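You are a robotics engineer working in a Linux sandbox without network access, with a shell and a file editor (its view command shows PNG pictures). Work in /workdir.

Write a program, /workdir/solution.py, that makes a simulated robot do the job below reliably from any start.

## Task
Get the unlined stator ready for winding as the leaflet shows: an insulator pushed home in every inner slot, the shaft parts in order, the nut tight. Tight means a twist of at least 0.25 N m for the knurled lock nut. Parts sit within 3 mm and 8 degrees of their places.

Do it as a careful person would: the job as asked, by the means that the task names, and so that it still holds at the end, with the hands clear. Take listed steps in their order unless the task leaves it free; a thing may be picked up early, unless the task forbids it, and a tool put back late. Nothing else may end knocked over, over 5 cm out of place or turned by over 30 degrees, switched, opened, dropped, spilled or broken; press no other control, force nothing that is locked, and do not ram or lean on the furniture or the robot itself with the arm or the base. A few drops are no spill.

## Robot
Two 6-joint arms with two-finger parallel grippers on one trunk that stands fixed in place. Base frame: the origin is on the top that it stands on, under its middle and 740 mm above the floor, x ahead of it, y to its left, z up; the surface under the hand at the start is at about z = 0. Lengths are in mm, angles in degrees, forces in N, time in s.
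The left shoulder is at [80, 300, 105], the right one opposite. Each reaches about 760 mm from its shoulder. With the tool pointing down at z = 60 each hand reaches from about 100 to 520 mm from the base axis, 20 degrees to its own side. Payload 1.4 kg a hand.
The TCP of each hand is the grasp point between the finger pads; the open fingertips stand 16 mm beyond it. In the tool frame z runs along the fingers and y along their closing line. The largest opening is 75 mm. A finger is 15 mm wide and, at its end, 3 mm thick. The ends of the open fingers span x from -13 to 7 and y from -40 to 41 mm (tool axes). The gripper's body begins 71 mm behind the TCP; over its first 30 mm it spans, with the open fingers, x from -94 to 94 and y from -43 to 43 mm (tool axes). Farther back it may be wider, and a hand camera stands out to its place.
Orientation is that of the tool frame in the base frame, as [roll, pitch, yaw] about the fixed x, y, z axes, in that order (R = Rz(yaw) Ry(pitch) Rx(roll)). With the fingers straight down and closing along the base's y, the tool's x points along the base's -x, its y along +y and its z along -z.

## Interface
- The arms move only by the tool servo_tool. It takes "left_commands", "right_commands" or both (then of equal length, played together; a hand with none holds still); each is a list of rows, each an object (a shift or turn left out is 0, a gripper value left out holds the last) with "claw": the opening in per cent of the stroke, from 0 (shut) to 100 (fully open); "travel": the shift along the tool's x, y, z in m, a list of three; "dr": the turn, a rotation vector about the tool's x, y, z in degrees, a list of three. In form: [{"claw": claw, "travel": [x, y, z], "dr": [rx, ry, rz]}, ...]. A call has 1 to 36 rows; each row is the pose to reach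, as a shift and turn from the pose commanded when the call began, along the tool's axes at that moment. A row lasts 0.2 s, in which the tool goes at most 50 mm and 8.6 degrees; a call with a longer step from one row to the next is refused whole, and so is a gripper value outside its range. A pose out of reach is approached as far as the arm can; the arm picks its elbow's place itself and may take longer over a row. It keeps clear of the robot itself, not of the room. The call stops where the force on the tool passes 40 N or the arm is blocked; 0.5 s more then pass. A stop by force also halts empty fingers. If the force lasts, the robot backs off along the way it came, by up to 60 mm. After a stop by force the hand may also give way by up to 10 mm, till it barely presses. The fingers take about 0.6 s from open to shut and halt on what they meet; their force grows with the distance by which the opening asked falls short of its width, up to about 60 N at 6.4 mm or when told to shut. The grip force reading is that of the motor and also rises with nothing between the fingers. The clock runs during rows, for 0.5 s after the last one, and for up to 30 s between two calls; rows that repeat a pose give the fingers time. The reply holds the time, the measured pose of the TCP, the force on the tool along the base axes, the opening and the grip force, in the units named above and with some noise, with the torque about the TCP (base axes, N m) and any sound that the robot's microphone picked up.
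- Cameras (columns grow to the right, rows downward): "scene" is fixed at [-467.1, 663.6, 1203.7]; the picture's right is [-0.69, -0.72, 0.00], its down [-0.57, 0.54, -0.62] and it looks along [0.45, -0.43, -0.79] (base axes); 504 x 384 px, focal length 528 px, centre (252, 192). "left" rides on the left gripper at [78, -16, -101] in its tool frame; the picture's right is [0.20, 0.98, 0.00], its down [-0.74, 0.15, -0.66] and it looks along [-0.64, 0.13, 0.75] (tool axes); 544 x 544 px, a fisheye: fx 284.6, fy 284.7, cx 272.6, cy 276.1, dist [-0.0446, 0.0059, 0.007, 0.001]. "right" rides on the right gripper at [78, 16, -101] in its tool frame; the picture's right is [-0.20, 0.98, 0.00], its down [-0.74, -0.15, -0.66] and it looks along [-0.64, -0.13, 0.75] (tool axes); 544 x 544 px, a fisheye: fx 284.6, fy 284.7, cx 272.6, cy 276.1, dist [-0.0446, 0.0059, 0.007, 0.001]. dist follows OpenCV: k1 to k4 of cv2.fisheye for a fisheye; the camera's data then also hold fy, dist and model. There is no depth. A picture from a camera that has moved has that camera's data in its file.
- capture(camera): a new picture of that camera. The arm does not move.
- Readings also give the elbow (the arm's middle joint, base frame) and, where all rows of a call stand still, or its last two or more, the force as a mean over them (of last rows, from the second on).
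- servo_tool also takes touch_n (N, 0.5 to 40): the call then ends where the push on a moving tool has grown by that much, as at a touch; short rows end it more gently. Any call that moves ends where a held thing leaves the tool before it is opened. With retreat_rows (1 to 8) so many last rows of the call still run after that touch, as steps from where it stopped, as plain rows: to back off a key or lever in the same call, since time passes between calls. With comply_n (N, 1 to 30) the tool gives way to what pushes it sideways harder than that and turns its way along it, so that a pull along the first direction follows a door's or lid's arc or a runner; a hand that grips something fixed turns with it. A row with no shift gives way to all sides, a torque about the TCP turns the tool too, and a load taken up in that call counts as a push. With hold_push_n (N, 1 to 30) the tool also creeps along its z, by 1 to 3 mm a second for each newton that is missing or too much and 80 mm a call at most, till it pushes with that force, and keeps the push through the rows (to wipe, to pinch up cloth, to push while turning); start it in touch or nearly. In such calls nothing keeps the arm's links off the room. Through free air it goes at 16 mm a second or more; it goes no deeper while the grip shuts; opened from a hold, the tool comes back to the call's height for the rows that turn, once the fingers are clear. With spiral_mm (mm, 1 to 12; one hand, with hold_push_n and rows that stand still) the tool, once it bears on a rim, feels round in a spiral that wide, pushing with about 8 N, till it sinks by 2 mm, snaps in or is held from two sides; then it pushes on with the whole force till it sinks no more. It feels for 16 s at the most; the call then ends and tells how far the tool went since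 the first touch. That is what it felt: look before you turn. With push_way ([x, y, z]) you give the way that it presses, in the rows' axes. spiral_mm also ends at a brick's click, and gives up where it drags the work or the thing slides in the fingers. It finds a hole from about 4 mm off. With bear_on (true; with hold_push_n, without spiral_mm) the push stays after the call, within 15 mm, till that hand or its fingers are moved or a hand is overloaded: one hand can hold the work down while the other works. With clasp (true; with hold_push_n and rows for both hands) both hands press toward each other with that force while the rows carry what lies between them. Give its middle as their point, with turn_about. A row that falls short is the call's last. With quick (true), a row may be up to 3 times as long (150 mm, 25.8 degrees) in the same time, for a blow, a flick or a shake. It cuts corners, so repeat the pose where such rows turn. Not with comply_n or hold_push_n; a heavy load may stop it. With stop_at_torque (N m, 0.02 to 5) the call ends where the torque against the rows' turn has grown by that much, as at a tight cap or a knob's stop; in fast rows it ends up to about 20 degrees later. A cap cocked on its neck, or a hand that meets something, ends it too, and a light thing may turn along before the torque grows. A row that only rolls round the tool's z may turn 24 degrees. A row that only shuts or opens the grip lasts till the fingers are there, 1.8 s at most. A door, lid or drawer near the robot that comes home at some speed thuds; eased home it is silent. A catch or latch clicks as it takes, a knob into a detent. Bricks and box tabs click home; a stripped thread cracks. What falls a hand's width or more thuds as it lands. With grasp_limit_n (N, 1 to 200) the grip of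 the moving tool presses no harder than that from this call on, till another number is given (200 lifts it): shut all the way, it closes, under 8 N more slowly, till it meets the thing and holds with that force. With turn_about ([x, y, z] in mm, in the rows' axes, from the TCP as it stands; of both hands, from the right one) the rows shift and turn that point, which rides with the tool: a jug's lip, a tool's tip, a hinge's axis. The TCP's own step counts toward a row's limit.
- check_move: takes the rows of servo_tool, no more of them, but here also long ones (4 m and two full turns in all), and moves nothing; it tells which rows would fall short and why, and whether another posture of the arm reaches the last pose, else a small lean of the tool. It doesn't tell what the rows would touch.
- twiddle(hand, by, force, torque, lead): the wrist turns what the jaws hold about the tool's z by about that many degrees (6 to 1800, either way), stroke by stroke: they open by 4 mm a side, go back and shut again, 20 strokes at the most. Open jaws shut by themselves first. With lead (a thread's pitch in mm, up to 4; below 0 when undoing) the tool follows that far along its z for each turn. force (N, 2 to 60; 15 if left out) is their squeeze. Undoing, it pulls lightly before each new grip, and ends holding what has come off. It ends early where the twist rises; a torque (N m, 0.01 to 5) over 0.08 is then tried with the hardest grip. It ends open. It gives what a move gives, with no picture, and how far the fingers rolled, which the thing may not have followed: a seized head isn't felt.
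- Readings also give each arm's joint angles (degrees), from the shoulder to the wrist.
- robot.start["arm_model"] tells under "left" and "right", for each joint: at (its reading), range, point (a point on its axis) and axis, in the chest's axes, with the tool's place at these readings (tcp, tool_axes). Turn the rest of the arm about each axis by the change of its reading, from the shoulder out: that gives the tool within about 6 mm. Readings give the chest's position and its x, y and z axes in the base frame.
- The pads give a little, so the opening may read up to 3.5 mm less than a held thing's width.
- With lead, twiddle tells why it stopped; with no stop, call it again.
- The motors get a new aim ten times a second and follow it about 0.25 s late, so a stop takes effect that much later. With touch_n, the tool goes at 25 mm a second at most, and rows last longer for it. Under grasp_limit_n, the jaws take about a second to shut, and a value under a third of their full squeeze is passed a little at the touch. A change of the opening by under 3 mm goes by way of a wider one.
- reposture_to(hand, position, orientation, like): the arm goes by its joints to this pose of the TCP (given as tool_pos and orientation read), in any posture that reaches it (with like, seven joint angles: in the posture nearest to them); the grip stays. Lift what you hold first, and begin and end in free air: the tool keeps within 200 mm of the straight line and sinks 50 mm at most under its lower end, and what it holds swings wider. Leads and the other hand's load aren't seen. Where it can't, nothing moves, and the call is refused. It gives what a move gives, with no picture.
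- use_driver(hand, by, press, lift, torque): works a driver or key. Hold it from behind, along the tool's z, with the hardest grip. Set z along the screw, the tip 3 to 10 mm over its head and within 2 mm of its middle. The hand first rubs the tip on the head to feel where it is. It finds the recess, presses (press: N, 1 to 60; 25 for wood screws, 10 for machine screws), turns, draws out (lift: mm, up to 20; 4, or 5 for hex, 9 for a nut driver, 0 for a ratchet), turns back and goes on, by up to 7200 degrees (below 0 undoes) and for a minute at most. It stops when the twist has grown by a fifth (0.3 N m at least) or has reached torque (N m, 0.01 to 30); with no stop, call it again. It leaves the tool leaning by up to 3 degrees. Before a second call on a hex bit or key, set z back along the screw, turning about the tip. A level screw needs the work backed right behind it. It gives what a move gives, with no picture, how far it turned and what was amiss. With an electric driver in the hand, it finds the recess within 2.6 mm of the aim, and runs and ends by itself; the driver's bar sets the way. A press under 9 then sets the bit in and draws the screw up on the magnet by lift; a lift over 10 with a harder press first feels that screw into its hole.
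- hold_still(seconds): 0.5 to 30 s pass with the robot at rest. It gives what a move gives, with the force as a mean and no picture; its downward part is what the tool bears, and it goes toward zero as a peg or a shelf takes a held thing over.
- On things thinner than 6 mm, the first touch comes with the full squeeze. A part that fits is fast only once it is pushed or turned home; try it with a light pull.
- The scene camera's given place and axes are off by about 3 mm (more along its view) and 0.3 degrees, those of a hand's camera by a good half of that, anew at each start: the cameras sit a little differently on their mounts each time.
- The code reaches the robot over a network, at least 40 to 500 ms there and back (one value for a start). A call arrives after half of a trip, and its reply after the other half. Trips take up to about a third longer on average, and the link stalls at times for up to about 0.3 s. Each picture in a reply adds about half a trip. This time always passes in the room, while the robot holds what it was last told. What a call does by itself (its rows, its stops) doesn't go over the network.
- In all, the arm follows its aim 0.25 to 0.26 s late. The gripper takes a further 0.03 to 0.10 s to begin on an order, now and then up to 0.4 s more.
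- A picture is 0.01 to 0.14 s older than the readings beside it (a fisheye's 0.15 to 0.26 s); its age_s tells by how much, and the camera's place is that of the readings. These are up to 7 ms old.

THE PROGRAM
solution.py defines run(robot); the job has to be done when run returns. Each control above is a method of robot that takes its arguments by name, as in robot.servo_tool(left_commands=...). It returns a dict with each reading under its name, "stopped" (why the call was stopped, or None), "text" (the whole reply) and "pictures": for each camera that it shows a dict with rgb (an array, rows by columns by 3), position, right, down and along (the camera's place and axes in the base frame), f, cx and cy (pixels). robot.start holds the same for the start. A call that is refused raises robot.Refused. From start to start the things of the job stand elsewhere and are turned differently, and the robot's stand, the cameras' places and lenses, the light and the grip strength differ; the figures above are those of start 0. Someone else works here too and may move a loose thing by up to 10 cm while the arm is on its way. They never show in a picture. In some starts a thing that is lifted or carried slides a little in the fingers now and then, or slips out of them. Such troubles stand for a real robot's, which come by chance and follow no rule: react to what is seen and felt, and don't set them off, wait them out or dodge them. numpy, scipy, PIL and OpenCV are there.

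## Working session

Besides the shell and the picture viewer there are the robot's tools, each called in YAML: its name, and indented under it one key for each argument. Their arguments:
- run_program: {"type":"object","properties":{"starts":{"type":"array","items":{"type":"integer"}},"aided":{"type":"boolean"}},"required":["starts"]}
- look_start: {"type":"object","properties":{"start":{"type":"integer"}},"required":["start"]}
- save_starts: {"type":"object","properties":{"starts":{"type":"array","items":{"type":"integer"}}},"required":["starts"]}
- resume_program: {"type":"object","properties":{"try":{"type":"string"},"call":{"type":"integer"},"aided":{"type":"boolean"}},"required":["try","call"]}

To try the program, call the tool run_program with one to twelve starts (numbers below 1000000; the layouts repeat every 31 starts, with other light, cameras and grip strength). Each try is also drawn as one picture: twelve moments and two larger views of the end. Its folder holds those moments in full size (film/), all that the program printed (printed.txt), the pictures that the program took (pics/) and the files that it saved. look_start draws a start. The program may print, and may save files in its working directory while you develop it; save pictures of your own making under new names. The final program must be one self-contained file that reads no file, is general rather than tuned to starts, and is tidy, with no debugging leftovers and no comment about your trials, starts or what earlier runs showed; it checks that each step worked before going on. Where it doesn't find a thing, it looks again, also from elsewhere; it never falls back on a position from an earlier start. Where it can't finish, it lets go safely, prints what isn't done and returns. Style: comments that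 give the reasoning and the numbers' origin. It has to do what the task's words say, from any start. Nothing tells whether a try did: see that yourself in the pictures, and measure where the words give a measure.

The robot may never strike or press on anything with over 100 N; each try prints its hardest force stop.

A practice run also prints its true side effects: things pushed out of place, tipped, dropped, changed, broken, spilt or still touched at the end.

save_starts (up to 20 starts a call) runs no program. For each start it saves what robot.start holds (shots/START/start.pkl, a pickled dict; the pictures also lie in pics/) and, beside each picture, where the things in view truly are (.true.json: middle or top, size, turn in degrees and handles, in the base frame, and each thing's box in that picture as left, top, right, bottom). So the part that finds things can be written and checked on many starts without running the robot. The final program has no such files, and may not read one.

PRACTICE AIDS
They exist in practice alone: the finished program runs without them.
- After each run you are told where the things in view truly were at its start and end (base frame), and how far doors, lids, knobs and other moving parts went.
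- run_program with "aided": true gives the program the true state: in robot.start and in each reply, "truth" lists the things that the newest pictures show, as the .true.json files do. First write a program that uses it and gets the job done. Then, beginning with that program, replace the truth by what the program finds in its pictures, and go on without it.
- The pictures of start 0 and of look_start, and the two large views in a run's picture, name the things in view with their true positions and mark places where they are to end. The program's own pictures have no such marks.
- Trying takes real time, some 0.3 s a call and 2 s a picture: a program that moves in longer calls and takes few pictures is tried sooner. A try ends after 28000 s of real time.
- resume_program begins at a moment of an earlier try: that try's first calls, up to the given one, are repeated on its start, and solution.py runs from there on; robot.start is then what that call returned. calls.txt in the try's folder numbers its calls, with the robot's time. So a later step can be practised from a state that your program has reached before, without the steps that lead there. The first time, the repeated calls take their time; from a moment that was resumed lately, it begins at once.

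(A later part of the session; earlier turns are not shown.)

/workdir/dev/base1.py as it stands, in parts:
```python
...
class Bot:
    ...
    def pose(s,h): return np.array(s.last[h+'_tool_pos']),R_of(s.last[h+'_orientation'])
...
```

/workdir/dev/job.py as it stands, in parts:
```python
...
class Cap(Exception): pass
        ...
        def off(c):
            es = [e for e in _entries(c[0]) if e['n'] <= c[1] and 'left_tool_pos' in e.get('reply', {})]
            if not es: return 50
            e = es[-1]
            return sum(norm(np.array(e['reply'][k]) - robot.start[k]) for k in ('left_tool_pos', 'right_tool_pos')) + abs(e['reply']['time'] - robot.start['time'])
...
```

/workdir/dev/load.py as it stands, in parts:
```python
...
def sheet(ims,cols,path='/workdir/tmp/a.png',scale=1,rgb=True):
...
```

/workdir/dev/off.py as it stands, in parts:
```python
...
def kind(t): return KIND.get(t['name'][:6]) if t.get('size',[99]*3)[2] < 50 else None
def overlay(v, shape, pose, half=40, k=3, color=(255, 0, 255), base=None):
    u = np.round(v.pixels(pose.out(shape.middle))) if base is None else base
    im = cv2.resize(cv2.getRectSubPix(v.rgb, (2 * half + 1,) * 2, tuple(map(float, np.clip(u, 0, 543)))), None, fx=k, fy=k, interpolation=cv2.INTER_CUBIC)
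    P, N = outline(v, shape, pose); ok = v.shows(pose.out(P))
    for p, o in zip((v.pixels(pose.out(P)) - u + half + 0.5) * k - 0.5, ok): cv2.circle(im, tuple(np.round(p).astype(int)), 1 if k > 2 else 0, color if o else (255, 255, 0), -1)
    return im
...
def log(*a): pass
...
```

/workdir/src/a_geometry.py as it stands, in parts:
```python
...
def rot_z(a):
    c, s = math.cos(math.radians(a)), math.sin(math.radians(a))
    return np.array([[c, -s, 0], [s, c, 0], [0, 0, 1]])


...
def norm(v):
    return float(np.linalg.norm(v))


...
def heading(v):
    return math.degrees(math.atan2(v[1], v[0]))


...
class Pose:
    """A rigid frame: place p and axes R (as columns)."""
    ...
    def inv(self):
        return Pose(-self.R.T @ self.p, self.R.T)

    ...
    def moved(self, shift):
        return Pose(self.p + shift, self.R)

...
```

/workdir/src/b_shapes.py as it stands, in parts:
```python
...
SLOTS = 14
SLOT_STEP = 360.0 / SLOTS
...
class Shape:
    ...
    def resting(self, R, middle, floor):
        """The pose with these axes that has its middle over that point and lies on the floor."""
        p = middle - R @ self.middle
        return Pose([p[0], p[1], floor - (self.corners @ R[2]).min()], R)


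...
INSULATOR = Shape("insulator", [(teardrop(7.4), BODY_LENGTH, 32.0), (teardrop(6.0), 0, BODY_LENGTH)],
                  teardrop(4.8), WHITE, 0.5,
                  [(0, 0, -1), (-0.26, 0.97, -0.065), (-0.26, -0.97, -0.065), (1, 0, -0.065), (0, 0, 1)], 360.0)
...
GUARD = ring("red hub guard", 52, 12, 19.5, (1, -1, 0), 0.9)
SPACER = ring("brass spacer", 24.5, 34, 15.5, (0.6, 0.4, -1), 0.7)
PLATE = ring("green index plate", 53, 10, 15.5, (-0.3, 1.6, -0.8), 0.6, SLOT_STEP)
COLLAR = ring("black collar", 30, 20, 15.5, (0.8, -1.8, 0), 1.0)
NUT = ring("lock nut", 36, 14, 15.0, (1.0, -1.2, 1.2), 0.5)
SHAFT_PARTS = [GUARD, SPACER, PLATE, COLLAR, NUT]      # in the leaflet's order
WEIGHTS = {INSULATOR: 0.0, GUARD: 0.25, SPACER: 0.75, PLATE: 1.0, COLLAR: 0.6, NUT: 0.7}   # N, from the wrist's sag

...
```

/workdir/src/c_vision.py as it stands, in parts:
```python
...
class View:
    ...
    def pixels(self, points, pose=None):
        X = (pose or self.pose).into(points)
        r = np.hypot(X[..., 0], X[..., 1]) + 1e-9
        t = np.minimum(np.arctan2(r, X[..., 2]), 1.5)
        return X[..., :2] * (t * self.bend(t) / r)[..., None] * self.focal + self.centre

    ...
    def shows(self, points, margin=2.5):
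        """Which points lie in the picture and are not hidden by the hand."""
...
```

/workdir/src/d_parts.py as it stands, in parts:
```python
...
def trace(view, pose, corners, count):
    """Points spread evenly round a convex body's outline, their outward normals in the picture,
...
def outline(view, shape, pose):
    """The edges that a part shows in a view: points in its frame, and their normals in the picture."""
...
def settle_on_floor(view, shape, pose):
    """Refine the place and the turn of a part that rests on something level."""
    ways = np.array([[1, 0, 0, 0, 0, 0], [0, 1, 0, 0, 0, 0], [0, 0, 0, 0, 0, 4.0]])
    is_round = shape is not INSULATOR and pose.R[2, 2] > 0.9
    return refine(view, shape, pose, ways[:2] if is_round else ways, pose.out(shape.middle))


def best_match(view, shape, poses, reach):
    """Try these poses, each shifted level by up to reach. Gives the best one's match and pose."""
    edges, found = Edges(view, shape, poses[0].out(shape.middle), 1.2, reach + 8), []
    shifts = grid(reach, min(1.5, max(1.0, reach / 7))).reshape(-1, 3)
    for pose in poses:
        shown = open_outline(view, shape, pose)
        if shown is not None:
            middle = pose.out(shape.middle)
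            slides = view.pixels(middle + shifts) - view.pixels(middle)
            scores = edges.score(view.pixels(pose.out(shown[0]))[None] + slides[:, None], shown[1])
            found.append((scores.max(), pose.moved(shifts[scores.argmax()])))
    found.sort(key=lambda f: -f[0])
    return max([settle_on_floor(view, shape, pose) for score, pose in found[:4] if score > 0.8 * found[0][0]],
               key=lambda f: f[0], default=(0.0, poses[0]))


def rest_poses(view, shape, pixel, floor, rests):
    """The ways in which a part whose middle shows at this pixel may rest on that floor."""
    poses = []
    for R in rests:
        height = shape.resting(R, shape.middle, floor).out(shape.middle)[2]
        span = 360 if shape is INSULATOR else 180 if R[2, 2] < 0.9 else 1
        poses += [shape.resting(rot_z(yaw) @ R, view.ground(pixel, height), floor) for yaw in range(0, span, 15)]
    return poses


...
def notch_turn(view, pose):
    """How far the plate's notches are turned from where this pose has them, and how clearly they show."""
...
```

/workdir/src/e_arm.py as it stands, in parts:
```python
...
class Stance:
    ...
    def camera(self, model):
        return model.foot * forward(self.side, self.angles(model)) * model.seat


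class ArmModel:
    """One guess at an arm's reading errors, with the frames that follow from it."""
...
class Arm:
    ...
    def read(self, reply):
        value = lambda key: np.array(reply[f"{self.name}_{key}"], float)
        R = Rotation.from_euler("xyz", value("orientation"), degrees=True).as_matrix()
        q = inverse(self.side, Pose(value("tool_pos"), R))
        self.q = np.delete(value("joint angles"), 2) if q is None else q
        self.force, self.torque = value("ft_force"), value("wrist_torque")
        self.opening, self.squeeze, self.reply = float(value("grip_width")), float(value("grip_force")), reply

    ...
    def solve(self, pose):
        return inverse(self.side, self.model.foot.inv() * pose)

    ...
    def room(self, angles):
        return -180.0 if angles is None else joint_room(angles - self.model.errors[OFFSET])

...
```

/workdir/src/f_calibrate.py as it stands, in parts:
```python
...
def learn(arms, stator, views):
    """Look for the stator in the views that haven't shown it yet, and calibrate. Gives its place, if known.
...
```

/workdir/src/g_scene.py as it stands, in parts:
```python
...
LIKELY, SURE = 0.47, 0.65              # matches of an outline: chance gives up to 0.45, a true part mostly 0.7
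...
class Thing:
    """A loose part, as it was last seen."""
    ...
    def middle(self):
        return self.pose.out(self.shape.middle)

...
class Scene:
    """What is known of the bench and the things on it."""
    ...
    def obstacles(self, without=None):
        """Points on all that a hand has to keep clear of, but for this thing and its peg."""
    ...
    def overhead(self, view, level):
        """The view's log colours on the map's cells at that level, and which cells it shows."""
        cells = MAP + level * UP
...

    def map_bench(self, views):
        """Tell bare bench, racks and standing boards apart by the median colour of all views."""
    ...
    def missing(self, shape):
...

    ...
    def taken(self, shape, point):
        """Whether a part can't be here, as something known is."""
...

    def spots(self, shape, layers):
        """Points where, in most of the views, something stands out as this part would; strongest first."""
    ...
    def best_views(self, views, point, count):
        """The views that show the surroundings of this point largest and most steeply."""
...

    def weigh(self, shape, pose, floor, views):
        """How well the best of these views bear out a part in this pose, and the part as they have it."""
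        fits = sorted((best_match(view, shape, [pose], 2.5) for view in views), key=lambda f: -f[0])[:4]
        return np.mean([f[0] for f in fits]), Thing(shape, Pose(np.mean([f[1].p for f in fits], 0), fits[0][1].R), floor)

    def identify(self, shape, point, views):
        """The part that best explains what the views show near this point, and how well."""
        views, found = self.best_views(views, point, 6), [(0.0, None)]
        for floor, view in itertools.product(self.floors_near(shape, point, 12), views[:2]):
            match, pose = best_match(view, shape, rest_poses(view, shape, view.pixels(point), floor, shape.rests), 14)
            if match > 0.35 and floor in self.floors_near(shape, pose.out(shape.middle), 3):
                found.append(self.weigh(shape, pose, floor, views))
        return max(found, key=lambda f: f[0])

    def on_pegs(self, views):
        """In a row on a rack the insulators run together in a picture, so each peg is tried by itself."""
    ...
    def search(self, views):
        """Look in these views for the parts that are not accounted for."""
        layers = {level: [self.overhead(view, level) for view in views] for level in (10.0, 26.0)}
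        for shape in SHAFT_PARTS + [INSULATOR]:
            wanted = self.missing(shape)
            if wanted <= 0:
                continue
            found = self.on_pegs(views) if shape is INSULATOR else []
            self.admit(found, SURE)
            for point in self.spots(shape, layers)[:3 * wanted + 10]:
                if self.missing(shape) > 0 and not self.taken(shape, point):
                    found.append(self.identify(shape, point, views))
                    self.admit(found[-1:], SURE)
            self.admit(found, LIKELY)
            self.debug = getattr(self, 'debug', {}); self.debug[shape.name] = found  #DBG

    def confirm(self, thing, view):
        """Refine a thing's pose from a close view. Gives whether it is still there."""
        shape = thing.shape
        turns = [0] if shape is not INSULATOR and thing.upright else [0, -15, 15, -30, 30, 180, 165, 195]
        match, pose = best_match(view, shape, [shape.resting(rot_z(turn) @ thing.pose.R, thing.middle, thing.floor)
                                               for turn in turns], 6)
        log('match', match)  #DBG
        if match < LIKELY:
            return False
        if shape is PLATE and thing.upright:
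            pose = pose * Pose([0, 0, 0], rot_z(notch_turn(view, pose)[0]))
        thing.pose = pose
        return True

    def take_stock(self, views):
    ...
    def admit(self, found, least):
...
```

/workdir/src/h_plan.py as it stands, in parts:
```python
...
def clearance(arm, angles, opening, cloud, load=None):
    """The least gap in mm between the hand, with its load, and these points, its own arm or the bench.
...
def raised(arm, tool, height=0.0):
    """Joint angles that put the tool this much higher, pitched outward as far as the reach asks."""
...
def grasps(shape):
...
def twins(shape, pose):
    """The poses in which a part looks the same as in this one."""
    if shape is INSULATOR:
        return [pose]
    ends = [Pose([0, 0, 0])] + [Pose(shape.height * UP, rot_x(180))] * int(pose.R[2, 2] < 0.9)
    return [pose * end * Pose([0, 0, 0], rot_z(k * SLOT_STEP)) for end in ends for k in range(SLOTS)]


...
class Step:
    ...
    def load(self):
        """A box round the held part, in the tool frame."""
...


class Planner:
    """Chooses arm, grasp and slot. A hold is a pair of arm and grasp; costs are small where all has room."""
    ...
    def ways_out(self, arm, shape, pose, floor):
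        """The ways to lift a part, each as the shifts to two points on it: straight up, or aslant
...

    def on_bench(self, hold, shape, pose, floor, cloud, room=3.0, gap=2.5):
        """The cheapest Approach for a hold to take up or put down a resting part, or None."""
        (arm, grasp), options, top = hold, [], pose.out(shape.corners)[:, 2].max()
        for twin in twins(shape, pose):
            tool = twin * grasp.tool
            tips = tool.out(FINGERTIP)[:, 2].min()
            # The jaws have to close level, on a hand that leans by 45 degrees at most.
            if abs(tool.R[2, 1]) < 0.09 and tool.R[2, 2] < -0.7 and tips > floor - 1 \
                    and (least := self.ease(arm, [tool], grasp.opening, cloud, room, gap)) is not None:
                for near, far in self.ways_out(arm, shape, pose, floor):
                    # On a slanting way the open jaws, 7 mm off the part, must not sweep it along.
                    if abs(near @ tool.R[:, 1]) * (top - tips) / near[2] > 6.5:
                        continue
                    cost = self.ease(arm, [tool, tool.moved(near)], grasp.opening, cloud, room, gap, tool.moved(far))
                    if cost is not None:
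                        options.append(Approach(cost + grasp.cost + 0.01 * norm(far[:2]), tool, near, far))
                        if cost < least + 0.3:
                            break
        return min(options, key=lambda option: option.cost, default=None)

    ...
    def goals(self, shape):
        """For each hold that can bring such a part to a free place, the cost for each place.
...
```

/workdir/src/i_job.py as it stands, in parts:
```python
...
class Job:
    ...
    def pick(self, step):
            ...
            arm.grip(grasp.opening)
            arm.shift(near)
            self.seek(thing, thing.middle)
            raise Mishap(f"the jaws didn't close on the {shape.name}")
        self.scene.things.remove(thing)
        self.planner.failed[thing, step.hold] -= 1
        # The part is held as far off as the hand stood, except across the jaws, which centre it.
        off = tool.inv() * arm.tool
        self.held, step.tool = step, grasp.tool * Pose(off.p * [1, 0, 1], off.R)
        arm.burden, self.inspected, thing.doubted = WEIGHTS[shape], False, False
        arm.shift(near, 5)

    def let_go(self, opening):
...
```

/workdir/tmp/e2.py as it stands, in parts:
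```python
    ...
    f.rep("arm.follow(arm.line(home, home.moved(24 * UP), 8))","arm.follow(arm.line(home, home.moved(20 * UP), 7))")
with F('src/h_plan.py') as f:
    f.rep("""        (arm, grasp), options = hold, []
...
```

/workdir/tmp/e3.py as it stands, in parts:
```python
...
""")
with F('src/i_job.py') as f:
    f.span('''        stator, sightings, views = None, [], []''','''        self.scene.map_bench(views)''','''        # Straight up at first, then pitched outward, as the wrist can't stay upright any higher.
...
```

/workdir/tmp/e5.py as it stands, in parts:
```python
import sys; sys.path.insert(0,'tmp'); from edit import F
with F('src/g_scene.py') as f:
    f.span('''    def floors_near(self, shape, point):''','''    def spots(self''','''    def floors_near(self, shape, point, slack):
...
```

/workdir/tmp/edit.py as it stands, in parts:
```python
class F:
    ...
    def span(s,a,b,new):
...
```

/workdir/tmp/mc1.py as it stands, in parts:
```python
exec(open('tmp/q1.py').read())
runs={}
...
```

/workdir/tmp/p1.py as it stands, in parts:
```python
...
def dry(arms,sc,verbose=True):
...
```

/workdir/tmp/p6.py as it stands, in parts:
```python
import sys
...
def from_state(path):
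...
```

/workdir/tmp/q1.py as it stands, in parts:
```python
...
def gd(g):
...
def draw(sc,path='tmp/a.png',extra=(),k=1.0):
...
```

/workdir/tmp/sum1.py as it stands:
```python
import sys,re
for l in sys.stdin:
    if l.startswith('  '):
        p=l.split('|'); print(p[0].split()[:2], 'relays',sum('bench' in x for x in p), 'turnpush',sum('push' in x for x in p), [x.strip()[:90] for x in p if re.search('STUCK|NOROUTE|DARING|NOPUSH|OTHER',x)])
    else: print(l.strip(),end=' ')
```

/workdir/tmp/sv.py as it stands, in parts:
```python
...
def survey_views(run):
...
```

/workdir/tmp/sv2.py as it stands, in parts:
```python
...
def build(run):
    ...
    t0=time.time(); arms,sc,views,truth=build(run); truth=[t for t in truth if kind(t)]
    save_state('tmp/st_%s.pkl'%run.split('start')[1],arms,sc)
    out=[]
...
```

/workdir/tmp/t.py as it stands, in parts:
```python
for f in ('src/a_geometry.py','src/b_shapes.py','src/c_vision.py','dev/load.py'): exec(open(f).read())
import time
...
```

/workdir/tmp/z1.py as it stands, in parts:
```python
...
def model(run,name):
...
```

```bash
cd /workdir && cat > tmp/s53.py <<'EOF'
exec(open('tmp/sv2.py').read().split("if __name__=='__main__':\n  for run in sorted(glob.glob('runs/'+sys.argv[1]))[int(sys.argv[2])::2]:\n    t0")[0])
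ims=[]
for run,shape,name in (('runs/027_start53',PLATE,'green'),('runs/027_start32',NUT,'knurl')):
    arms,sc,views,truth=build(run)
    t=[t for t in truth if t['name'].startswith(name)]; print(t)
    print([(round(m,2),th and th.middle.round()) for m,th in sc.debug[shape.name]])
    if not t: continue
    c=np.array(t[0]['centre'],float); pose=shape.resting(np.eye(3),c,0.)
    vs=sc.best_views(views,c,6); print(len(vs),[round(best_match(v,shape,[pose],2.5)[0],2) for v in vs])
    ims+=[overlay(v,shape,pose,45,3) for v in vs[:5]]
sheet(ims,5)
EOF
python3 tmp/s53.py
```

```text
[{'name': 'green index plate', 'centre': [293.0, -342.0, 5.0], 'size': [54.0, 53.0, 10.0], 'yaw': -95.0, 'tilt': 0, 'foot_top_z': [0.0, 10.0]}]
[(np.float64(0.45), array([ 294., -343.,    5.])), (0.0, None), (0.0, None), (np.float64(0.35), array([204., -49.,  38.])), (np.float64(0.34), array([224., 364.,  38.])), (0.0, None), (np.float64(0.3), array([-43., 319.,  26.])), (np.float64(0.43), array([225., -78.,  38.]))]
6 [0.39, 0.47, 0.41, 0.44, 0.44, 0.47]
[]
[(np.float64(0.36), array([310., 234.,  18.])), (0.0, None), (0.0, None), (np.float64(0.4), array([297., 412.,  18.])), (np.float64(0.35), array([142.,  -7.,  18.])), (np.float64(0.37), array([ 362., -144.,   18.])), (np.float64(0.38), array([297., 165.,  18.])), (np.float64(0.35), array([ 256., -577.,   18.])), (np.float64(0.39), array([202., 338.,  30.])), (0.0, None), (np.float64(0.36), array([ 133., -104.,   18.]))]
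```

View /workdir/tmp/a.png

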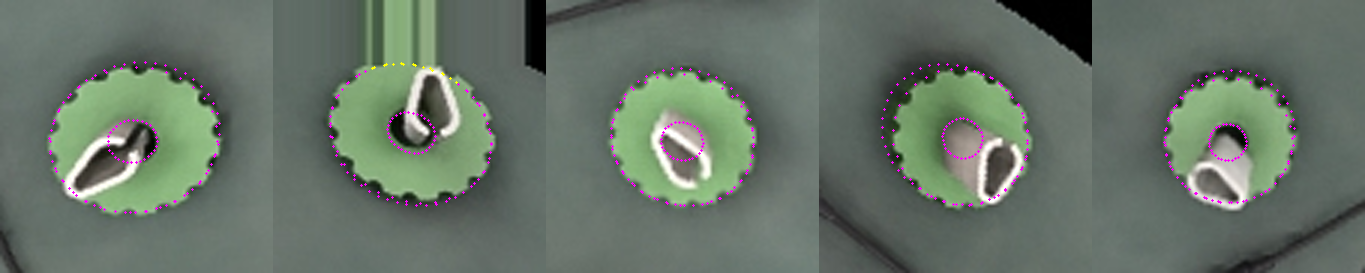

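```bash
cd /workdir && cat > tmp/lift.py <<'EOF'
exec(open('tmp/sv.py').read().split("if __name__")[0])
def prep(run):
    arms,views,truth=survey_views(run)
    f=run+'/cal3.pkl'
    if not os.path.exists(f):
        st=learn(arms,None,views[:26]); st=learn(arms,st,views)
        pickle.dump(([a.model.errors for a in arms],st.p,st.R,[sum(v.sighting is not None and v.arm is a for v in views) for a in arms]),open(f,'wb'))
    E,p,R,c=pickle.load(open(f,'rb'))
    for a,e in zip(arms,E): a.model=ArmModel(a.side,e)
    for v in views: v.pose=v.stance.camera(v.arm.model)
    arms=[a for a,n in zip(arms,c) if n>=4]; views=[v for v in views if v.arm in arms]
    sc=Scene(Pose(p,R)); sc.map_bench(views)
    return arms,sc,views,truth
def standout(view,shape,pose):
    P,N=outline(view,shape,pose); P=pose.out(P[:48]); N=N[:48]; ok=view.shows(P)
    uv=view.pixels(P)[ok]; d=N[ok]*3.5*view.focal[0]/norm(pose.p-view.pose.p)
    t=np.log(view.rgb+np.float32(12))@np.float32(shape.tint)
    s=lambda u: cv2.remap(t,u[None].astype(np.float32),None,cv2.INTER_LINEAR)[0]
    return np.median(s(uv-d*1.5)-s(uv+d))/shape.contrast if ok.any() else 0
if __name__=='__main__':
  for run in (sorted(glob.glob('runs/027*'))+sorted(glob.glob('runs/024*')))[int(sys.argv[1])::2]:
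    arms,sc,views,truth=prep(run)
    layers={level:[sc.overhead(v,level) for v in views] for level in (10.,26.)}
    for shape in SHAFT_PARTS:
        out=[]
        for point in sc.spots(shape,layers)[:13]:
            if sc.taken(shape,point): continue
            m,th=sc.identify(shape,point,views)
            if th is None or m<0.36: continue
            c=np.median([standout(v,shape,th.pose) for v in sc.best_views(views,th.middle,4)] or [0])
            out.append('%.2f/%.2f%s'%(m,c,'' if th.upright else 'L'))
            if m>0.65: sc.things.append(th)
        print(run[-7:],shape.name[:5],' '.join(out),flush=True)
EOF
export OMP_NUM_THREADS=1; (timeout 570 python3 tmp/lift.py 0 > tmp/l0.txt & timeout 570 python3 tmp/lift.py 1 > tmp/l1.txt; wait); cat tmp/l0.txt tmp/l1.txt | sort -k2,2 -s | cut -c1-130
```

```text
start32 black 0.73/0.40 0.74/0.23
start40 black 0.70/0.55 0.39/0.28L 0.40/-0.11L
start45 black 0.68/0.36
start48 black 0.77/0.25
start52 black 0.72/0.51 0.37/0.08L 0.56/0.03L 0.38/0.27L
start56 black 0.74/0.58 0.47/-0.11L 0.61/0.20
_start0 black 0.74/0.31 0.39/0.15L 0.45/-0.09L
start38 black 0.62/0.32 0.41/-0.10L
start41 black 0.69/0.23
start47 black 0.73/0.23 0.42/-0.20L
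start50 black 0.73/0.48 0.39/0.09L 0.50/-0.11L
start53 black 0.70/0.47 0.75/0.14
start60 black 0.73/0.07 0.46/0.00L
start12 black 0.75/0.52 0.44/0.36L 0.54/-0.04L
_start3 black 0.60/0.31
_start5 black 0.64/0.28 0.46/-0.10L
_start8 black 0.71/0.56 0.50/-0.00L 0.39/0.19L
start32 brass 0.90/0.89 0.41/0.02L 0.49/0.22L 0.50/0.11L 0.48/0.18L 0.37/0.08L 0.45/0.14L
start40 brass 0.81/0.98 0.38/0.00L 0.51/0.25L 0.45/0.11L 0.36/0.05L 0.55/0.28L 0.37/0.03L
start45 brass 0.83/0.91 0.41/0.21L 0.46/0.12L 0.56/0.09L 0.50/0.14L 0.50/0.19L
start48 brass 0.85/0.95 0.39/0.05L 0.40/0.01L 0.50/0.06L 0.40/0.13L 0.53/0.06L 0.37/0.03L
start52 brass 0.89/0.86 0.49/0.22L 0.45/0.20L 0.51/0.20L 0.50/0.08L 0.52/0.20L 0.49/0.14L
start56 brass 0.84/0.98 0.37/0.06L 0.38/0.02L 0.43/0.27L 0.43/0.26L 0.36/0.13L 0.39/0.03L 0.45/0.16L 0.45/0.17L
_start0 brass 0.87/0.89 0.37/0.02L 0.46/0.11L 0.46/0.13L 0.48/0.09L 0.53/0.18L 0.46/0.10L
start38 brass 0.87/0.93 0.45/0.07L 0.46/0.03L 0.51/0.27L 0.51/0.26L 0.47/0.07L
start41 brass 0.89/0.92 0.44/0.22L 0.36/0.04L 0.48/0.18L 0.46/0.21L 0.47/0.24L 0.48/0.20L
start47 brass 0.86/0.77 0.39/0.01L 0.45/0.05L 0.45/0.03L 0.38/0.05L 0.56/0.27L 0.55/0.15L 0.39/0.02L 0.50/0.05L
start50 brass 0.84/0.84 0.46/0.13L 0.51/0.11L 0.48/0.15L 0.49/0.20L 0.49/0.17L 0.39/0.05L 0.49/0.20L
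start53 brass 0.88/0.88 0.38/0.05L 0.55/0.19L 0.49/0.08L 0.49/0.10L 0.50/0.06L 0.37/0.06L
start60 brass 0.86/0.91 0.45/0.16L 0.45/0.09L 0.50/0.28L 0.48/0.15L 0.45/0.12L
start12 brass 0.82/0.85 0.43/0.15L 0.52/0.18L 0.39/0.02L 0.50/0.14L 0.50/0.13L 0.44/0.09L 0.40/0.02L 0.46/0.02L
_start3 brass 0.85/0.98 0.38/0.01L 0.40/0.04L 0.46/0.24L 0.48/0.14L 0.40/0.05L 0.39/0.04L 0.38/0.21L 0.49/0.11L 0.46/0.27L
_start5 brass 0.89/0.93 0.44/0.03L 0.50/0.17L 0.50/0.15L 0.47/0.10L 0.49/0.14L 0.47/0.10L
_start8 brass 0.88/0.98 0.44/0.15L 0.45/0.15L 0.49/0.14L 0.47/0.05L
start32 green 0.66/0.88 0.38/0.18L 0.42/0.01L 0.41/0.21L
start40 green 0.64/1.01 0.40/0.39L 0.39/0.11L 0.37/0.14L
start45 green 0.66/0.98 0.43/0.34L
start48 green 0.51/1.12 0.37/0.14L
start52 green 0.63/0.93 0.37/0.16L
start56 green 0.56/0.83 0.38/0.11L 0.39/0.11L
_start0 green 0.68/0.88 0.45/0.34L 0.39/0.11L 0.38/0.18L 0.40/0.15L
start38 green 0.70/0.90
start41 green 0.52/0.92 0.45/0.29L 0.37/0.12L 0.38/0.06L
start47 green 0.63/0.80 0.38/0.16L
start50 green 0.67/0.88 0.45/0.15L
start53 green 0.45/0.90 0.43/0.15L
start60 green 0.69/0.86 0.42/0.20L 0.37/0.12L
start12 green 0.59/0.95 0.36/0.13L
_start3 green 0.68/0.93 0.40/0.14L
_start5 green 0.65/0.92 0.36/0.26L 0.42/0.37L 0.36/0.38L 0.39/0.29L 0.41/0.13L
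_start8 green 0.68/0.97 0.46/0.22L
start32 lock  0.40/0.10L 0.37/0.61L 0.38/0.81L 0.39/-0.07L 0.36/-0.02L
start40 lock  0.58/1.95L 0.59/1.92L 0.83/1.76 0.45/0.78L 0.41/0.35L 0.54/0.89L
start45 lock  0.51/1.82L 0.55/1.99L 0.47/1.24L 0.38/0.57L 0.85/1.74 0.45/0.93L 0.40/0.77L 0.48/0.29L
start48 lock  0.88/1.89 0.40/0.73L 0.40/-0.09L
start52 lock  0.41/1.48L 0.37/0.85L 0.39/0.35L 0.41/0.58L 0.40/1.07L 0.37/0.55L 0.86/1.63
start56 lock  0.48/1.35L 0.44/0.66L 0.48/1.35L 0.82/1.60 0.44/1.02L 0.46/1.21L 0.47/0.69L
_start0 lock  0.84/1.62 0.40/0.13L 0.38/0.59L 0.43/0.78L 0.45/0.66L 0.41/0.56L 0.38/0.49L 0.39/0.55L 0.39/0.58L
start38 lock  0.78/1.20 0.36/0.66L 0.42/0.28L 0.37/0.22L 0.40/0.87L 0.38/0.73L 0.38/0.13L
start41 lock  0.58/1.83L 0.52/1.70L 0.38/0.68L 0.82/1.57 0.39/0.37L 0.41/0.74L 0.42/0.20L
start47 lock  0.48/0.33L 0.39/0.80L 0.48/0.87L 0.86/1.65 0.38/0.17L 0.38/0.59L 0.40/0.25L
start50 lock  0.39/0.55L 0.86/1.65 0.36/0.34L 0.38/0.44L
start53 lock  0.88/1.89 0.39/0.43L 0.38/0.28L 0.42/0.72L 0.48/0.91L
start60 lock  0.83/1.56 0.44/0.16L 0.42/0.68L 0.37/0.44L
start12 lock  0.56/1.52L 0.39/0.47L 0.79/1.39 0.46/0.28L
_start3 lock  0.45/0.47L 0.42/0.58L 0.37/1.11L 0.41/0.91L 0.73/1.32 0.37/0.18L
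_start5 lock  0.61/1.86L 0.53/1.66L 0.89/2.02 0.43/1.11L 0.38/0.18L 0.42/0.47L 0.39/-0.10L
_start8 lock  0.64/1.55L 0.38/0.55L 0.39/0.30L 0.81/1.47 0.37/0.42L 0.38/0.44L
start32 red h 0.92/0.85 0.37/0.40L 0.41/0.01L
start40 red h 0.91/0.84 0.43/0.20L 0.37/0.14L 0.38/0.10L 0.39/0.02L
start45 red h 0.91/0.83 0.40/0.41L 0.40/0.00L 0.37/0.06L
start48 red h 0.85/0.73 0.45/0.74L 0.38/0.02L
start52 red h 0.91/0.80 0.40/0.02L 0.38/0.06L 0.40/0.01L 0.38/-0.00L
start56 red h 0.88/0.88 0.36/0.02L 0.47/0.03L 0.39/0.09L 0.37/0.11L
_start0 red h 0.91/0.84 0.37/0.08L 0.37/0.32L 0.44/0.03L 0.40/0.04L 0.37/0.01L 0.40/0.05L 0.38/0.19L
start38 red h 0.92/0.80 0.37/0.34L 0.46/0.09L
start41 red h 0.74/0.82 0.40/0.06L 0.42/0.11L
start47 red h 0.86/0.79 0.40/0.01L
start50 red h 0.91/0.78 0.37/0.32L 0.39/0.01L 0.38/0.07L 0.36/0.02L
start53 red h 0.91/0.82 0.39/0.07L 0.46/0.09L 0.37/0.41L
start60 red h 0.92/0.82 0.40/0.08L 0.39/0.07L 0.39/0.02L 0.40/0.05L 0.36/0.01L
start12 red h 0.91/0.84 0.36/0.01L 0.38/0.04L 0.38/0.07L 0.39/0.10L
_start3 red h 0.90/0.85 0.41/0.13L 0.40/0.01L 0.40/0.10L
_start5 red h 0.91/0.82 0.39/0.07L 0.40/0.02L
_start8 red h 0.92/0.83 0.40/0.19L 0.42/0.02L 0.46/0.05L 0.37/0.03LTraceback (most recent call last):
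  File "/workdir/tmp/lift.py", line 22, in <module>
    arms,sc,views,truth=prep(run)
                        ~~~~^^^^^
  File "/workdir/tmp/lift.py", line 3, in prep
    arms,views,truth=survey_views(run)
                     ~~~~~~~~~~~~^^^^^
  File "<string>", line 4, in survey_views
ValueError: min() iterable argument is empty
```

```bash
cd /workdir && cat > tmp/e6.py <<'EOF'
import sys; sys.path.insert(0,'tmp'); from edit import F
with F('src/d_parts.py') as f:
    f.rep('''def rest_poses(view''','''def standout(view, shape, pose):
    """How much of its usual contrast in colour a part has against what lies round it, from 0 to 1."""
    points, normals = trace(view, pose, shape.corners, 48)[:2]
    pixels, step = view.pixels(pose.out(points)), normals * 3.5 * view.focal[0] / norm(pose.p - view.pose.p)
    inner, outer = (np.log(cv2.remap(view.rgb, np.float32([ring]), None, cv2.INTER_LINEAR)[0] + 12.0) @ shape.tint
                    for ring in (pixels - 1.5 * step, pixels + step))
    return np.clip(np.median(inner - outer) / shape.contrast, 0, 1)


def rest_poses(view''')
with F('src/b_shapes.py') as f:
    f.rep('''WEIGHTS = {''','''COLOURED = [GUARD, SPACER, PLATE]
WEIGHTS = {''')
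with F('src/g_scene.py') as f:
    f.span('''        fits = sorted((best_match(view, shape, [pose], 2.5)''','''    def identify''','''        fits = sorted(((*best_match(view, shape, [pose], 2.5), view) for view in views), key=lambda f: -f[0])[:4]
        match = np.mean([f[0] for f in fits])
        if shape in COLOURED:
            # These stand out by over 0.7 even with an insulator on them, and look-alikes by under 0.45.
            match += 0.35 * (np.median([standout(view, shape, fit) for _, fit, view in fits]) - 0.6)
        return match, Thing(shape, Pose(np.mean([f[1].p for f in fits], 0), fits[0][1].R), floor)

''')
    f.span('''        for shape in SHAFT_PARTS + [INSULATOR]:
            wanted''','''    def confirm''','''        # An insulator may stand on a coloured ring and look like the nut, and the nut like the collar.
        for shapes in (COLOURED, (INSULATOR, NUT, COLLAR)):
            found = []
            for shape in filter(self.missing, shapes):
                tries = 3 * self.missing(shape) + 8
                found += self.on_pegs(views) if shape is INSULATOR else []
                self.admit(found, SURE)
                for point in self.spots(shape, layers):
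                    if tries and self.missing(shape) > 0 and not self.taken(shape, point):
                        tries -= 1
                        found.append(self.identify(shape, point, views))
                        self.admit(found[-1:], SURE)
            self.admit(found, LIKELY)

''')
EOF
python3 tmp/e6.py; export OMP_NUM_THREADS=1; (python3 tmp/sv2.py '027*' 0 & python3 tmp/sv2.py '027*' 1; wait)
```

```text
027_start38 2 36s missing [] minmatch 0.62 []
027_start32 2 38s missing [] minmatch 0.73 []
027_start40 2 31s missing [] minmatch 0.70 []
027_start41 2 45s missing [] minmatch 0.63 []
027_start45 2 27s missing [] minmatch 0.68 []
027_start47 2 41s missing [] minmatch 0.66 []
027_start48 2 26s missing [] minmatch 0.65 []
027_start50 2 21s missing [] minmatch 0.72 []
027_start52 2 21s missing [] minmatch 0.72 []
027_start53 2 29s missing [] minmatch 0.57 []
027_start60 2 34s missing [] minmatch 0.70 []
027_start56 1 78s missing [] minmatch 0.59 [('insul', [234.0, 272.0, 23.0], 0.59, [-6.0, 60.0, -5.0])]
```

```bash
cd /workdir && cat > tmp/q2.py <<'EOF'
exec(open('tmp/q1.py').read())
for r,shape in (('48',PLATE),('52',COLLAR)):
    arms,sc=from_state('tmp/st_%s.pkl'%r); pl=Planner(sc,arms)
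    sc.lined=set(range(14)); sc.stack=SHAFT_PARTS[:SHAFT_PARTS.index(shape)]; sc.things=[t for t in sc.things if t.shape not in sc.stack+[INSULATOR]]
    th=[t for t in sc.things if t.shape is shape][0]; cloud=sc.obstacles(th)
    print(r,th.middle,sc.stator.p,'goals',[(h[0].name,gd(h[1]),round(c[None],1)) for h,c in pl.goals(shape).items()])
    for a in arms:
        for g in grasps(shape)[:11]:
            best=[]
            for tw in twins(shape,th.pose):
                tool=tw*g.tool; q=a.solve(tool)
                if a.room(q)>3:
                    c0=clearance(a,q,g.opening,cloud)
                    for near,far in pl.ways_out(a,shape,th.pose,0):
                        q1=a.solve(tool.moved(near)); q2=raised(a,tool.moved(far))
                        if a.room(q1)>3 and q2 is not None: best.append((round(min(c0,clearance(a,q1,g.opening,cloud),clearance(a,q2,g.opening,cloud)),1),round(c0,1),int(heading(-tool.R[:,0])),near.round().tolist(),round(abs(near@tool.R[:,1]),1)))
            print(' ',a.name,gd(g),sorted(best)[::-1][:3])
    draw(sc,'tmp/b%s.png'%r,[th.middle],0.6)
EOF
python3 tmp/q2.py | sed 's/np.float64//g' | grep -v '\[\]'
```

```text
48 [381.8  314.48   5.  ] [285.4 289.5   0. ] goals [('left', '0/12', (0.7)), ('left', '0/16', (0.4)), ('left', '0/20', (0.3)), ('left', '0/28', (0.2)), ('left', '0/8', (1.7)), ('left', '0/36', (0.2)), ('left', '0/24', (1.3)), ('left', '0/33', (0.9))]
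  left 0/12 [(-7.2, -7.2, 25, [15.0, 4.0, 24.0], (3.1)), (-8.4, -8.4, -25, [15.0, 4.0, 24.0], (10.3)), (-9.5, -9.5, 51, [15.0, 4.0, 24.0], (9.6))]
  left 0/16 [(-7.9, -7.9, 25, [15.0, 4.0, 24.0], (3.1)), (-8.7, -8.7, -25, [15.0, 4.0, 24.0], (10.3)), (-9.2, -9.2, 51, [15.0, 4.0, 24.0], (9.6))]
  left 0/20 [(-9.3, -9.3, -25, [15.0, 4.0, 24.0], (10.3)), (-9.4, -9.4, -77, [15.0, 4.0, 24.0], (16.0)), (-9.7, -9.7, 51, [15.0, 4.0, 24.0], (9.6))]
  left 0/28 [(-9.1, -9.1, 102, [15.0, 4.0, 24.0], (16.0)), (-9.6, -9.6, -51, [15.0, 4.0, 24.0], (14.6)), (-10.4, -10.4, -77, [15.0, 4.0, 24.0], (16.0))]
  left 0/8 [(-2.6, -2.6, 25, [15.0, 4.0, 24.0], (3.1)), (-8.4, -8.4, -25, [15.0, 4.0, 24.0], (10.3)), (-9.8, -9.8, 51, [15.0, 4.0, 24.0], (9.6))]
  left 0/4 [(-5.4, 3.3, 25, [15.0, 4.0, 24.0], (3.1)), (-8.4, -8.4, -25, [15.0, 4.0, 24.0], (10.3)), (-9.2, -9.2, 102, [15.0, 4.0, 24.0], (16.0))]
  left 0/0 [(-6.1, 1.0, 25, [15.0, 4.0, 24.0], (3.1)), (-7.6, -7.6, 51, [15.0, 4.0, 24.0], (9.6)), (-8.5, -6.0, -102, [15.0, 4.0, 24.0], (14.2))]
  left 0/36 [(-10.3, -10.3, -51, [15.0, 4.0, 24.0], (14.6)), (-10.4, -10.4, 102, [15.0, 4.0, 24.0], (16.0)), (-10.8, -10.8, -77, [15.0, 4.0, 24.0], (16.0))]
  left 0/12 [(-5.5, 2.0, 51, [15.0, 4.0, 24.0], (9.6)), (-9.2, -9.2, 102, [15.0, 4.0, 24.0], (16.0)), (-9.9, -9.9, -77, [15.0, 4.0, 24.0], (16.0))]
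  left 0/24 [(-5.5, -5.5, 77, [15.0, 4.0, 24.0], (14.2)), (-8.7, -5.2, 51, [15.0, 4.0, 24.0], (9.6)), (-9.2, -9.2, 102, [15.0, 4.0, 24.0], (16.0))]
  left 0/33 [(-3.1, -3.1, 77, [15.0, 4.0, 24.0], (14.2)), (-7.8, -7.8, 102, [15.0, 4.0, 24.0], (16.0)), (-9.5, -6.0, -77, [15.0, 4.0, 24.0], (16.0))]
52 [ 144.77 -301.95   10.  ] [286.02  -9.89   0.  ] goals [('left', '0/16', (1.6)), ('left', '0/20', (1.2)), ('left', '0/28', (1.0)), ('left', '0/36', (1.1)), ('left', '0/24', (2.1)), ('left', '0/33', (2.1)), ('right', '0/16', (1.9)), ('right', '0/20', (1.3)), ('right', '0/28', (1.0)), ('right', '0/36', (1.1)), ('right', '0/24', (2.4)), ('right', '0/33', (1.9))]
  left 0/36 [(-18.9, -17.8, -102, [0.0, 0.0, 24.0], (0.0)), (-31.3, -30.5, -77, [0.0, 0.0, 24.0], (0.0)), (-58.1, -58.1, -51, [0.0, 0.0, 24.0], (0.0))]
  right 0/12 [(-16.1, -16.1, 77, [16.0, -0.0, 24.0], (15.7)), (-16.1, -16.1, 77, [0.0, 0.0, 24.0], (0.0)), (-16.4, -16.4, -51, [16.0, -0.0, 24.0], (12.3))]
  right 0/16 [(-16.6, -16.6, -51, [16.0, -0.0, 24.0], (12.3)), (-16.6, -16.6, -51, [0.0, 0.0, 24.0], (0.0)), (-17.7, -17.7, 25, [16.0, -0.0, 24.0], (7.3))]
  right 0/20 [(-17.4, -17.4, 51, [16.0, -0.0, 24.0], (12.7)), (-17.4, -17.4, 51, [0.0, 0.0, 24.0], (0.0)), (-17.7, -17.7, -51, [16.0, -0.0, 24.0], (12.3))]
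  right 0/28 [(-17.8, -17.8, 51, [16.0, -0.0, 24.0], (12.7)), (-17.8, -17.8, -51, [16.0, -0.0, 24.0], (12.3)), (-17.8, -17.8, -51, [0.0, 0.0, 24.0], (0.0))]
  right 0/8 [(-15.9, -15.9, 25, [16.0, -0.0, 24.0], (7.3)), (-15.9, -15.9, 25, [0.0, 0.0, 24.0], (0.0)), (-16.2, -16.2, 77, [16.0, -0.0, 24.0], (15.7))]
  right 0/4 [(-14.4, -14.4, 51, [16.0, -0.0, 24.0], (12.7)), (-14.4, -14.4, 51, [0.0, 0.0, 24.0], (0.0)), (-15.3, -15.3, -25, [16.0, -0.0, 24.0], (6.6))]
  right 0/0 [(-10.8, -10.8, 51, [16.0, -0.0, 24.0], (12.7)), (-10.8, -10.8, 51, [0.0, 0.0, 24.0], (0.0)), (-11.9, -11.9, -51, [16.0, -0.0, 24.0], (12.3))]
  right 0/36 [(-17.7, -17.2, 51, [16.0, -0.0, 24.0], (12.7)), (-18.1, -18.1, -51, [16.0, -0.0, 24.0], (12.3)), (-23.2, -23.2, -25, [16.0, -0.0, 24.0], (6.6))]
  right 0/12 [(-1.2, -1.2, -51, [16.0, -0.0, 24.0], (12.3)), (-2.3, -2.3, 51, [16.0, -0.0, 24.0], (12.7)), (-4.6, -1.2, -51, [0.0, 0.0, 24.0], (0.0))]
  right 0/24 [(-4.0, -4.0, -51, [16.0, -0.0, 24.0], (12.3)), (-4.0, -4.0, -51, [0.0, 0.0, 24.0], (0.0)), (-4.1, -4.1, 77, [16.0, -0.0, 24.0], (15.7))]
  right 0/33 [(1.6, 1.6, 77, [16.0, -0.0, 24.0], (15.7)), (0.3, 0.3, -77, [16.0, -0.0, 24.0], (15.5)), (-5.8, 1.6, 77, [0.0, 0.0, 24.0], (0.0))]
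```

```bash
cd /workdir && cat > tmp/e7.py <<'EOF'
import sys; sys.path.insert(0,'tmp'); from edit import F
with F('src/h_plan.py') as f:
    f.rep("""                    if abs(near @ tool.R[:, 1]) * (top - tips) / near[2] > 6.5:
                        continue
""","""                    sweep = abs(near @ tool.R[:, 1]) * (top - tips) / near[2]
                    near[:2] /= max(1.0, sweep / 6)
""")
    f.rep("rot_z(k * SLOT_STEP)) for end in ends for k in range(SLOTS)]","rot_z(yaw)) for end in ends for yaw in range(0, 360, 12)]")
    f.rep('''"""The poses in which a part looks the same as in this one."""''','''"""The poses in which a part is the same to the jaws as in this one."""''')
with F('src/g_scene.py') as f:
    f.rep("""        if match < LIKELY:
            return False
        if shape is PLATE and thing.upright:
            pose = pose * Pose([0, 0, 0], rot_z(notch_turn(view, pose)[0]))
        thing.pose = pose
        return True
""","""        if match > LIKELY:
            thing.pose = pose
        return match > LIKELY
""")
EOF
python3 tmp/e7.py; grep -h "notches" runs/027*/printed.txt | tr -s ' ' | tr '\n' ';'; echo; grep -h -A6 "STEP.*green" runs/027*/printed.txt | grep match | tr -s ' '| tr '\n' ';'; python3 - <<'EOF'
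exec(open('dev/off.py').read())
for run in sorted(glob.glob('runs/027*')):
    T={}
    for e in load(run,False)[:130]:
        for t in e.get('reply',{}).get('truth',[]):
            if not kind(t): T[t['name']]=t
    print(run[-7:],[(n[:12],t.get('centre'),t.get('size'),t.get('yaw'),t.get('tilt')) for n,t in T.items() if 'leaf' in n])
EOF
```

```text
 598 notches 1.04 0.51; 607 notches at seat -2.93 0.2; 920 notches -0.65 0.66; 939 notches -0.21 0.61; 946 notches at seat -3.79 0.18; 897 notches -0.42 0.36; 906 notches at seat -2.21 0.19; 672 notches 0.05 0.41; 681 notches at seat -2.95 0.21; 643 notches -0.26 0.65; 663 notches 0.47 0.53; 672 notches at seat -0.05 0.32; 678 notches 0.22 0.42; 687 notches at seat -1.07 0.16; 650 notches 0.67 0.56; 656 notches at seat -1.12 0.26; 726 notches 0.71 0.55; 735 notches at seat 1.12 0.51;
 588 match 0.55; 895 match 0.33; 909 match 0.57; 912 match 0.4; 930 match 0.55; 885 match 0.56; 665 match 0.59; 622 match 0.21; 634 match 0.22; 653 match 0.57; 668 match 0.55; 641 match 0.6; 715 match 0.59;start32 []
start38 []
start40 []
start41 []
start45 []
start47 []
start48 []
start50 []
start52 []
start53 []
start56 []
start60 []
```

```bash
cd /workdir && cat > tmp/e8.py <<'EOF'
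import sys; sys.path.insert(0,'tmp'); from edit import F
with F('src/g_scene.py') as f:
    f.span('''        fits = sorted(((*best_match(view, shape, [pose], 2.5), view)''','''    def identify''','''        fits = sorted((best_match(view, shape, [pose], 2.5) for view in views), key=lambda f: -f[0])[:4]
        return np.mean([f[0] for f in fits]), Thing(shape, Pose(np.mean([f[1].p for f in fits], 0), fits[0][1].R), floor)

''')
with F('src/d_parts.py') as f:
    s=f.s; i=s.index('def standout('); j=s.index('def rest_poses(view'); block=s[i:j]; f.s=s[:i]+s[j:]
    f.rep('def best_match(view',block+'def best_match(view')
    f.rep('''    return max([settle_on_floor(view, shape, pose) for score, pose in found[:4] if score > 0.8 * found[0][0]],
               key=lambda f: f[0], default=(0.0, poses[0]))
''','''    match, pose = max([settle_on_floor(view, shape, pose) for score, pose in found[:4] if score > 0.8 * found[0][0]],
                      key=lambda f: f[0], default=(0.0, poses[0]))
    if shape in COLOURED and match > 0:
        # These stand out by over 0.7 even with an insulator on them, and look-alikes by under 0.45.
        match += 0.35 * (standout(view, shape, pose) - 0.6)
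    return match, pose
''')
with F('src/i_job.py') as f:
    f.rep('''        self.held, step.tool = step, grasp.tool * Pose(off.p * [1, 0, 1], off.R)
''','''        self.held, step.tool = step, grasp.tool * Pose(off.p * [1, 0, 1], off.R)
        if shape is PLATE and thing.upright:
            step.tool = Pose([0, 0, 0], rot_z(-notch_turn(view, tool * grasp.tool.inv())[0])) * step.tool
''')
EOF
python3 tmp/e8.py; cat > tmp/p7.py <<'EOF'
exec(open('tmp/p6.py').read().split("if __name__=='__main__':\n  runs")[0])
for r in sys.argv[1:]:
    print('start'+r); dry(*from_state('tmp/st_%s.pkl'%r)); sys.stdout.flush()
EOF
export OMP_NUM_THREADS=1; (python3 tmp/p7.py 48 47 40 > tmp/d0.txt 2>&1 & python3 tmp/p7.py 52 41 53 56 > tmp/d1.txt 2>&1; wait); cat tmp/d0.txt tmp/d1.txt | python3 tmp/sum1.py; grep -h "^  " tmp/d0.txt | head -2
```

```text
start48 ['56s', '21'] relays 2 turnpush 4 ['gL0/-33>shaft[2] c5.9 DARING']
start47 ['62s', '23'] relays 4 turnpush 2 ['STUCK red hub guard [(array([312., -52.,   6.]), np.True_)]']
start40 ['78s', '25'] relays 6 turnpush 3 ['iL22/2>bench(233,-127,lying) c4.5 DARING']
start52 ['61s', '23'] relays 4 turnpush 4 ['bR0/-33>shaft[2] c4.3 DARING']
start41 ['58s', '24'] relays 5 turnpush 9 ['iR74/51>bench(144,47,lying) c2.8 DARING']
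start53 ['26s', '19'] relays 0 turnpush 4 []
start56 ['44s', '22'] relays 3 turnpush 6 ['iL-90/0>bench(162,-11,lying) c3.3 DARING']
  56s 21 iL0/0>s0 c0.2 | iL0/0>s1 c0.2 | iL0/0>s13 c0.2 | iL13/0>s12 c0.4 | iL0/8>s10 c0.2 | iL0/0>s11 c0.9 | iL-13/-12>s9 c0.8 | iL0/-12>s2 c1.2 | iL0/-12>s4 c0.4 | iL180/8>s7 c0.0 push60 | iL180/0>s3 c0.2 push60 | iL180/5>s8 c0.1 push60 | iL-108/0>bench(231,-37,up) c4.7 | iL-13/-12>s5 c0.7 | iL0/18>bench(231,-37,up) c0.2 | iL180/8>s6 c0.0 push60 | rL0/-24>shaft[1] c1.0 | bL0/28>shaft[4] c0.3 | gL0/-33>shaft[2] c5.9 DARING | bL0/16>shaft[4] c0.1 | lL0/20>shaft[5] c0.2
  62s 23 iL0/-12>s7 c0.4 | iL-13/0>s8 c0.4 push32 | iL0/5>s0 c0.3 push30 | iL13/-12>s1 c0.9 | iR0/0>s4 c0.2 | iR0/0>s5 c0.2 | iR0/0>s3 c0.2 | iR-13/0>s12 c0.4 | iR-13/0>s13 c1.2 | iR0/-24>s11 c1.0 | iR-13/8>s2 c1.0 | iR180/-12>bench(368,-319,up) c1.8 | iR0/0>s6 c0.2 | iL175/-1>bench(440,278,lying) c2.5 | iR-74/-44>bench(271,98,up) c0.5 | iL0/8>s10 c0.0 | iL-74/-44>bench(382,196,up) c0.5 | iL0/8>s9 c0.0 | STUCK red hub guard [(array([312., -52.,   6.]), np.True_)] | bR0/28>shaft[5] c0.3 | gR0/20>shaft[5] c0.2 | bR0/20>shaft[5] c0.2 | lR0/20>shaft[5] c0.2
```

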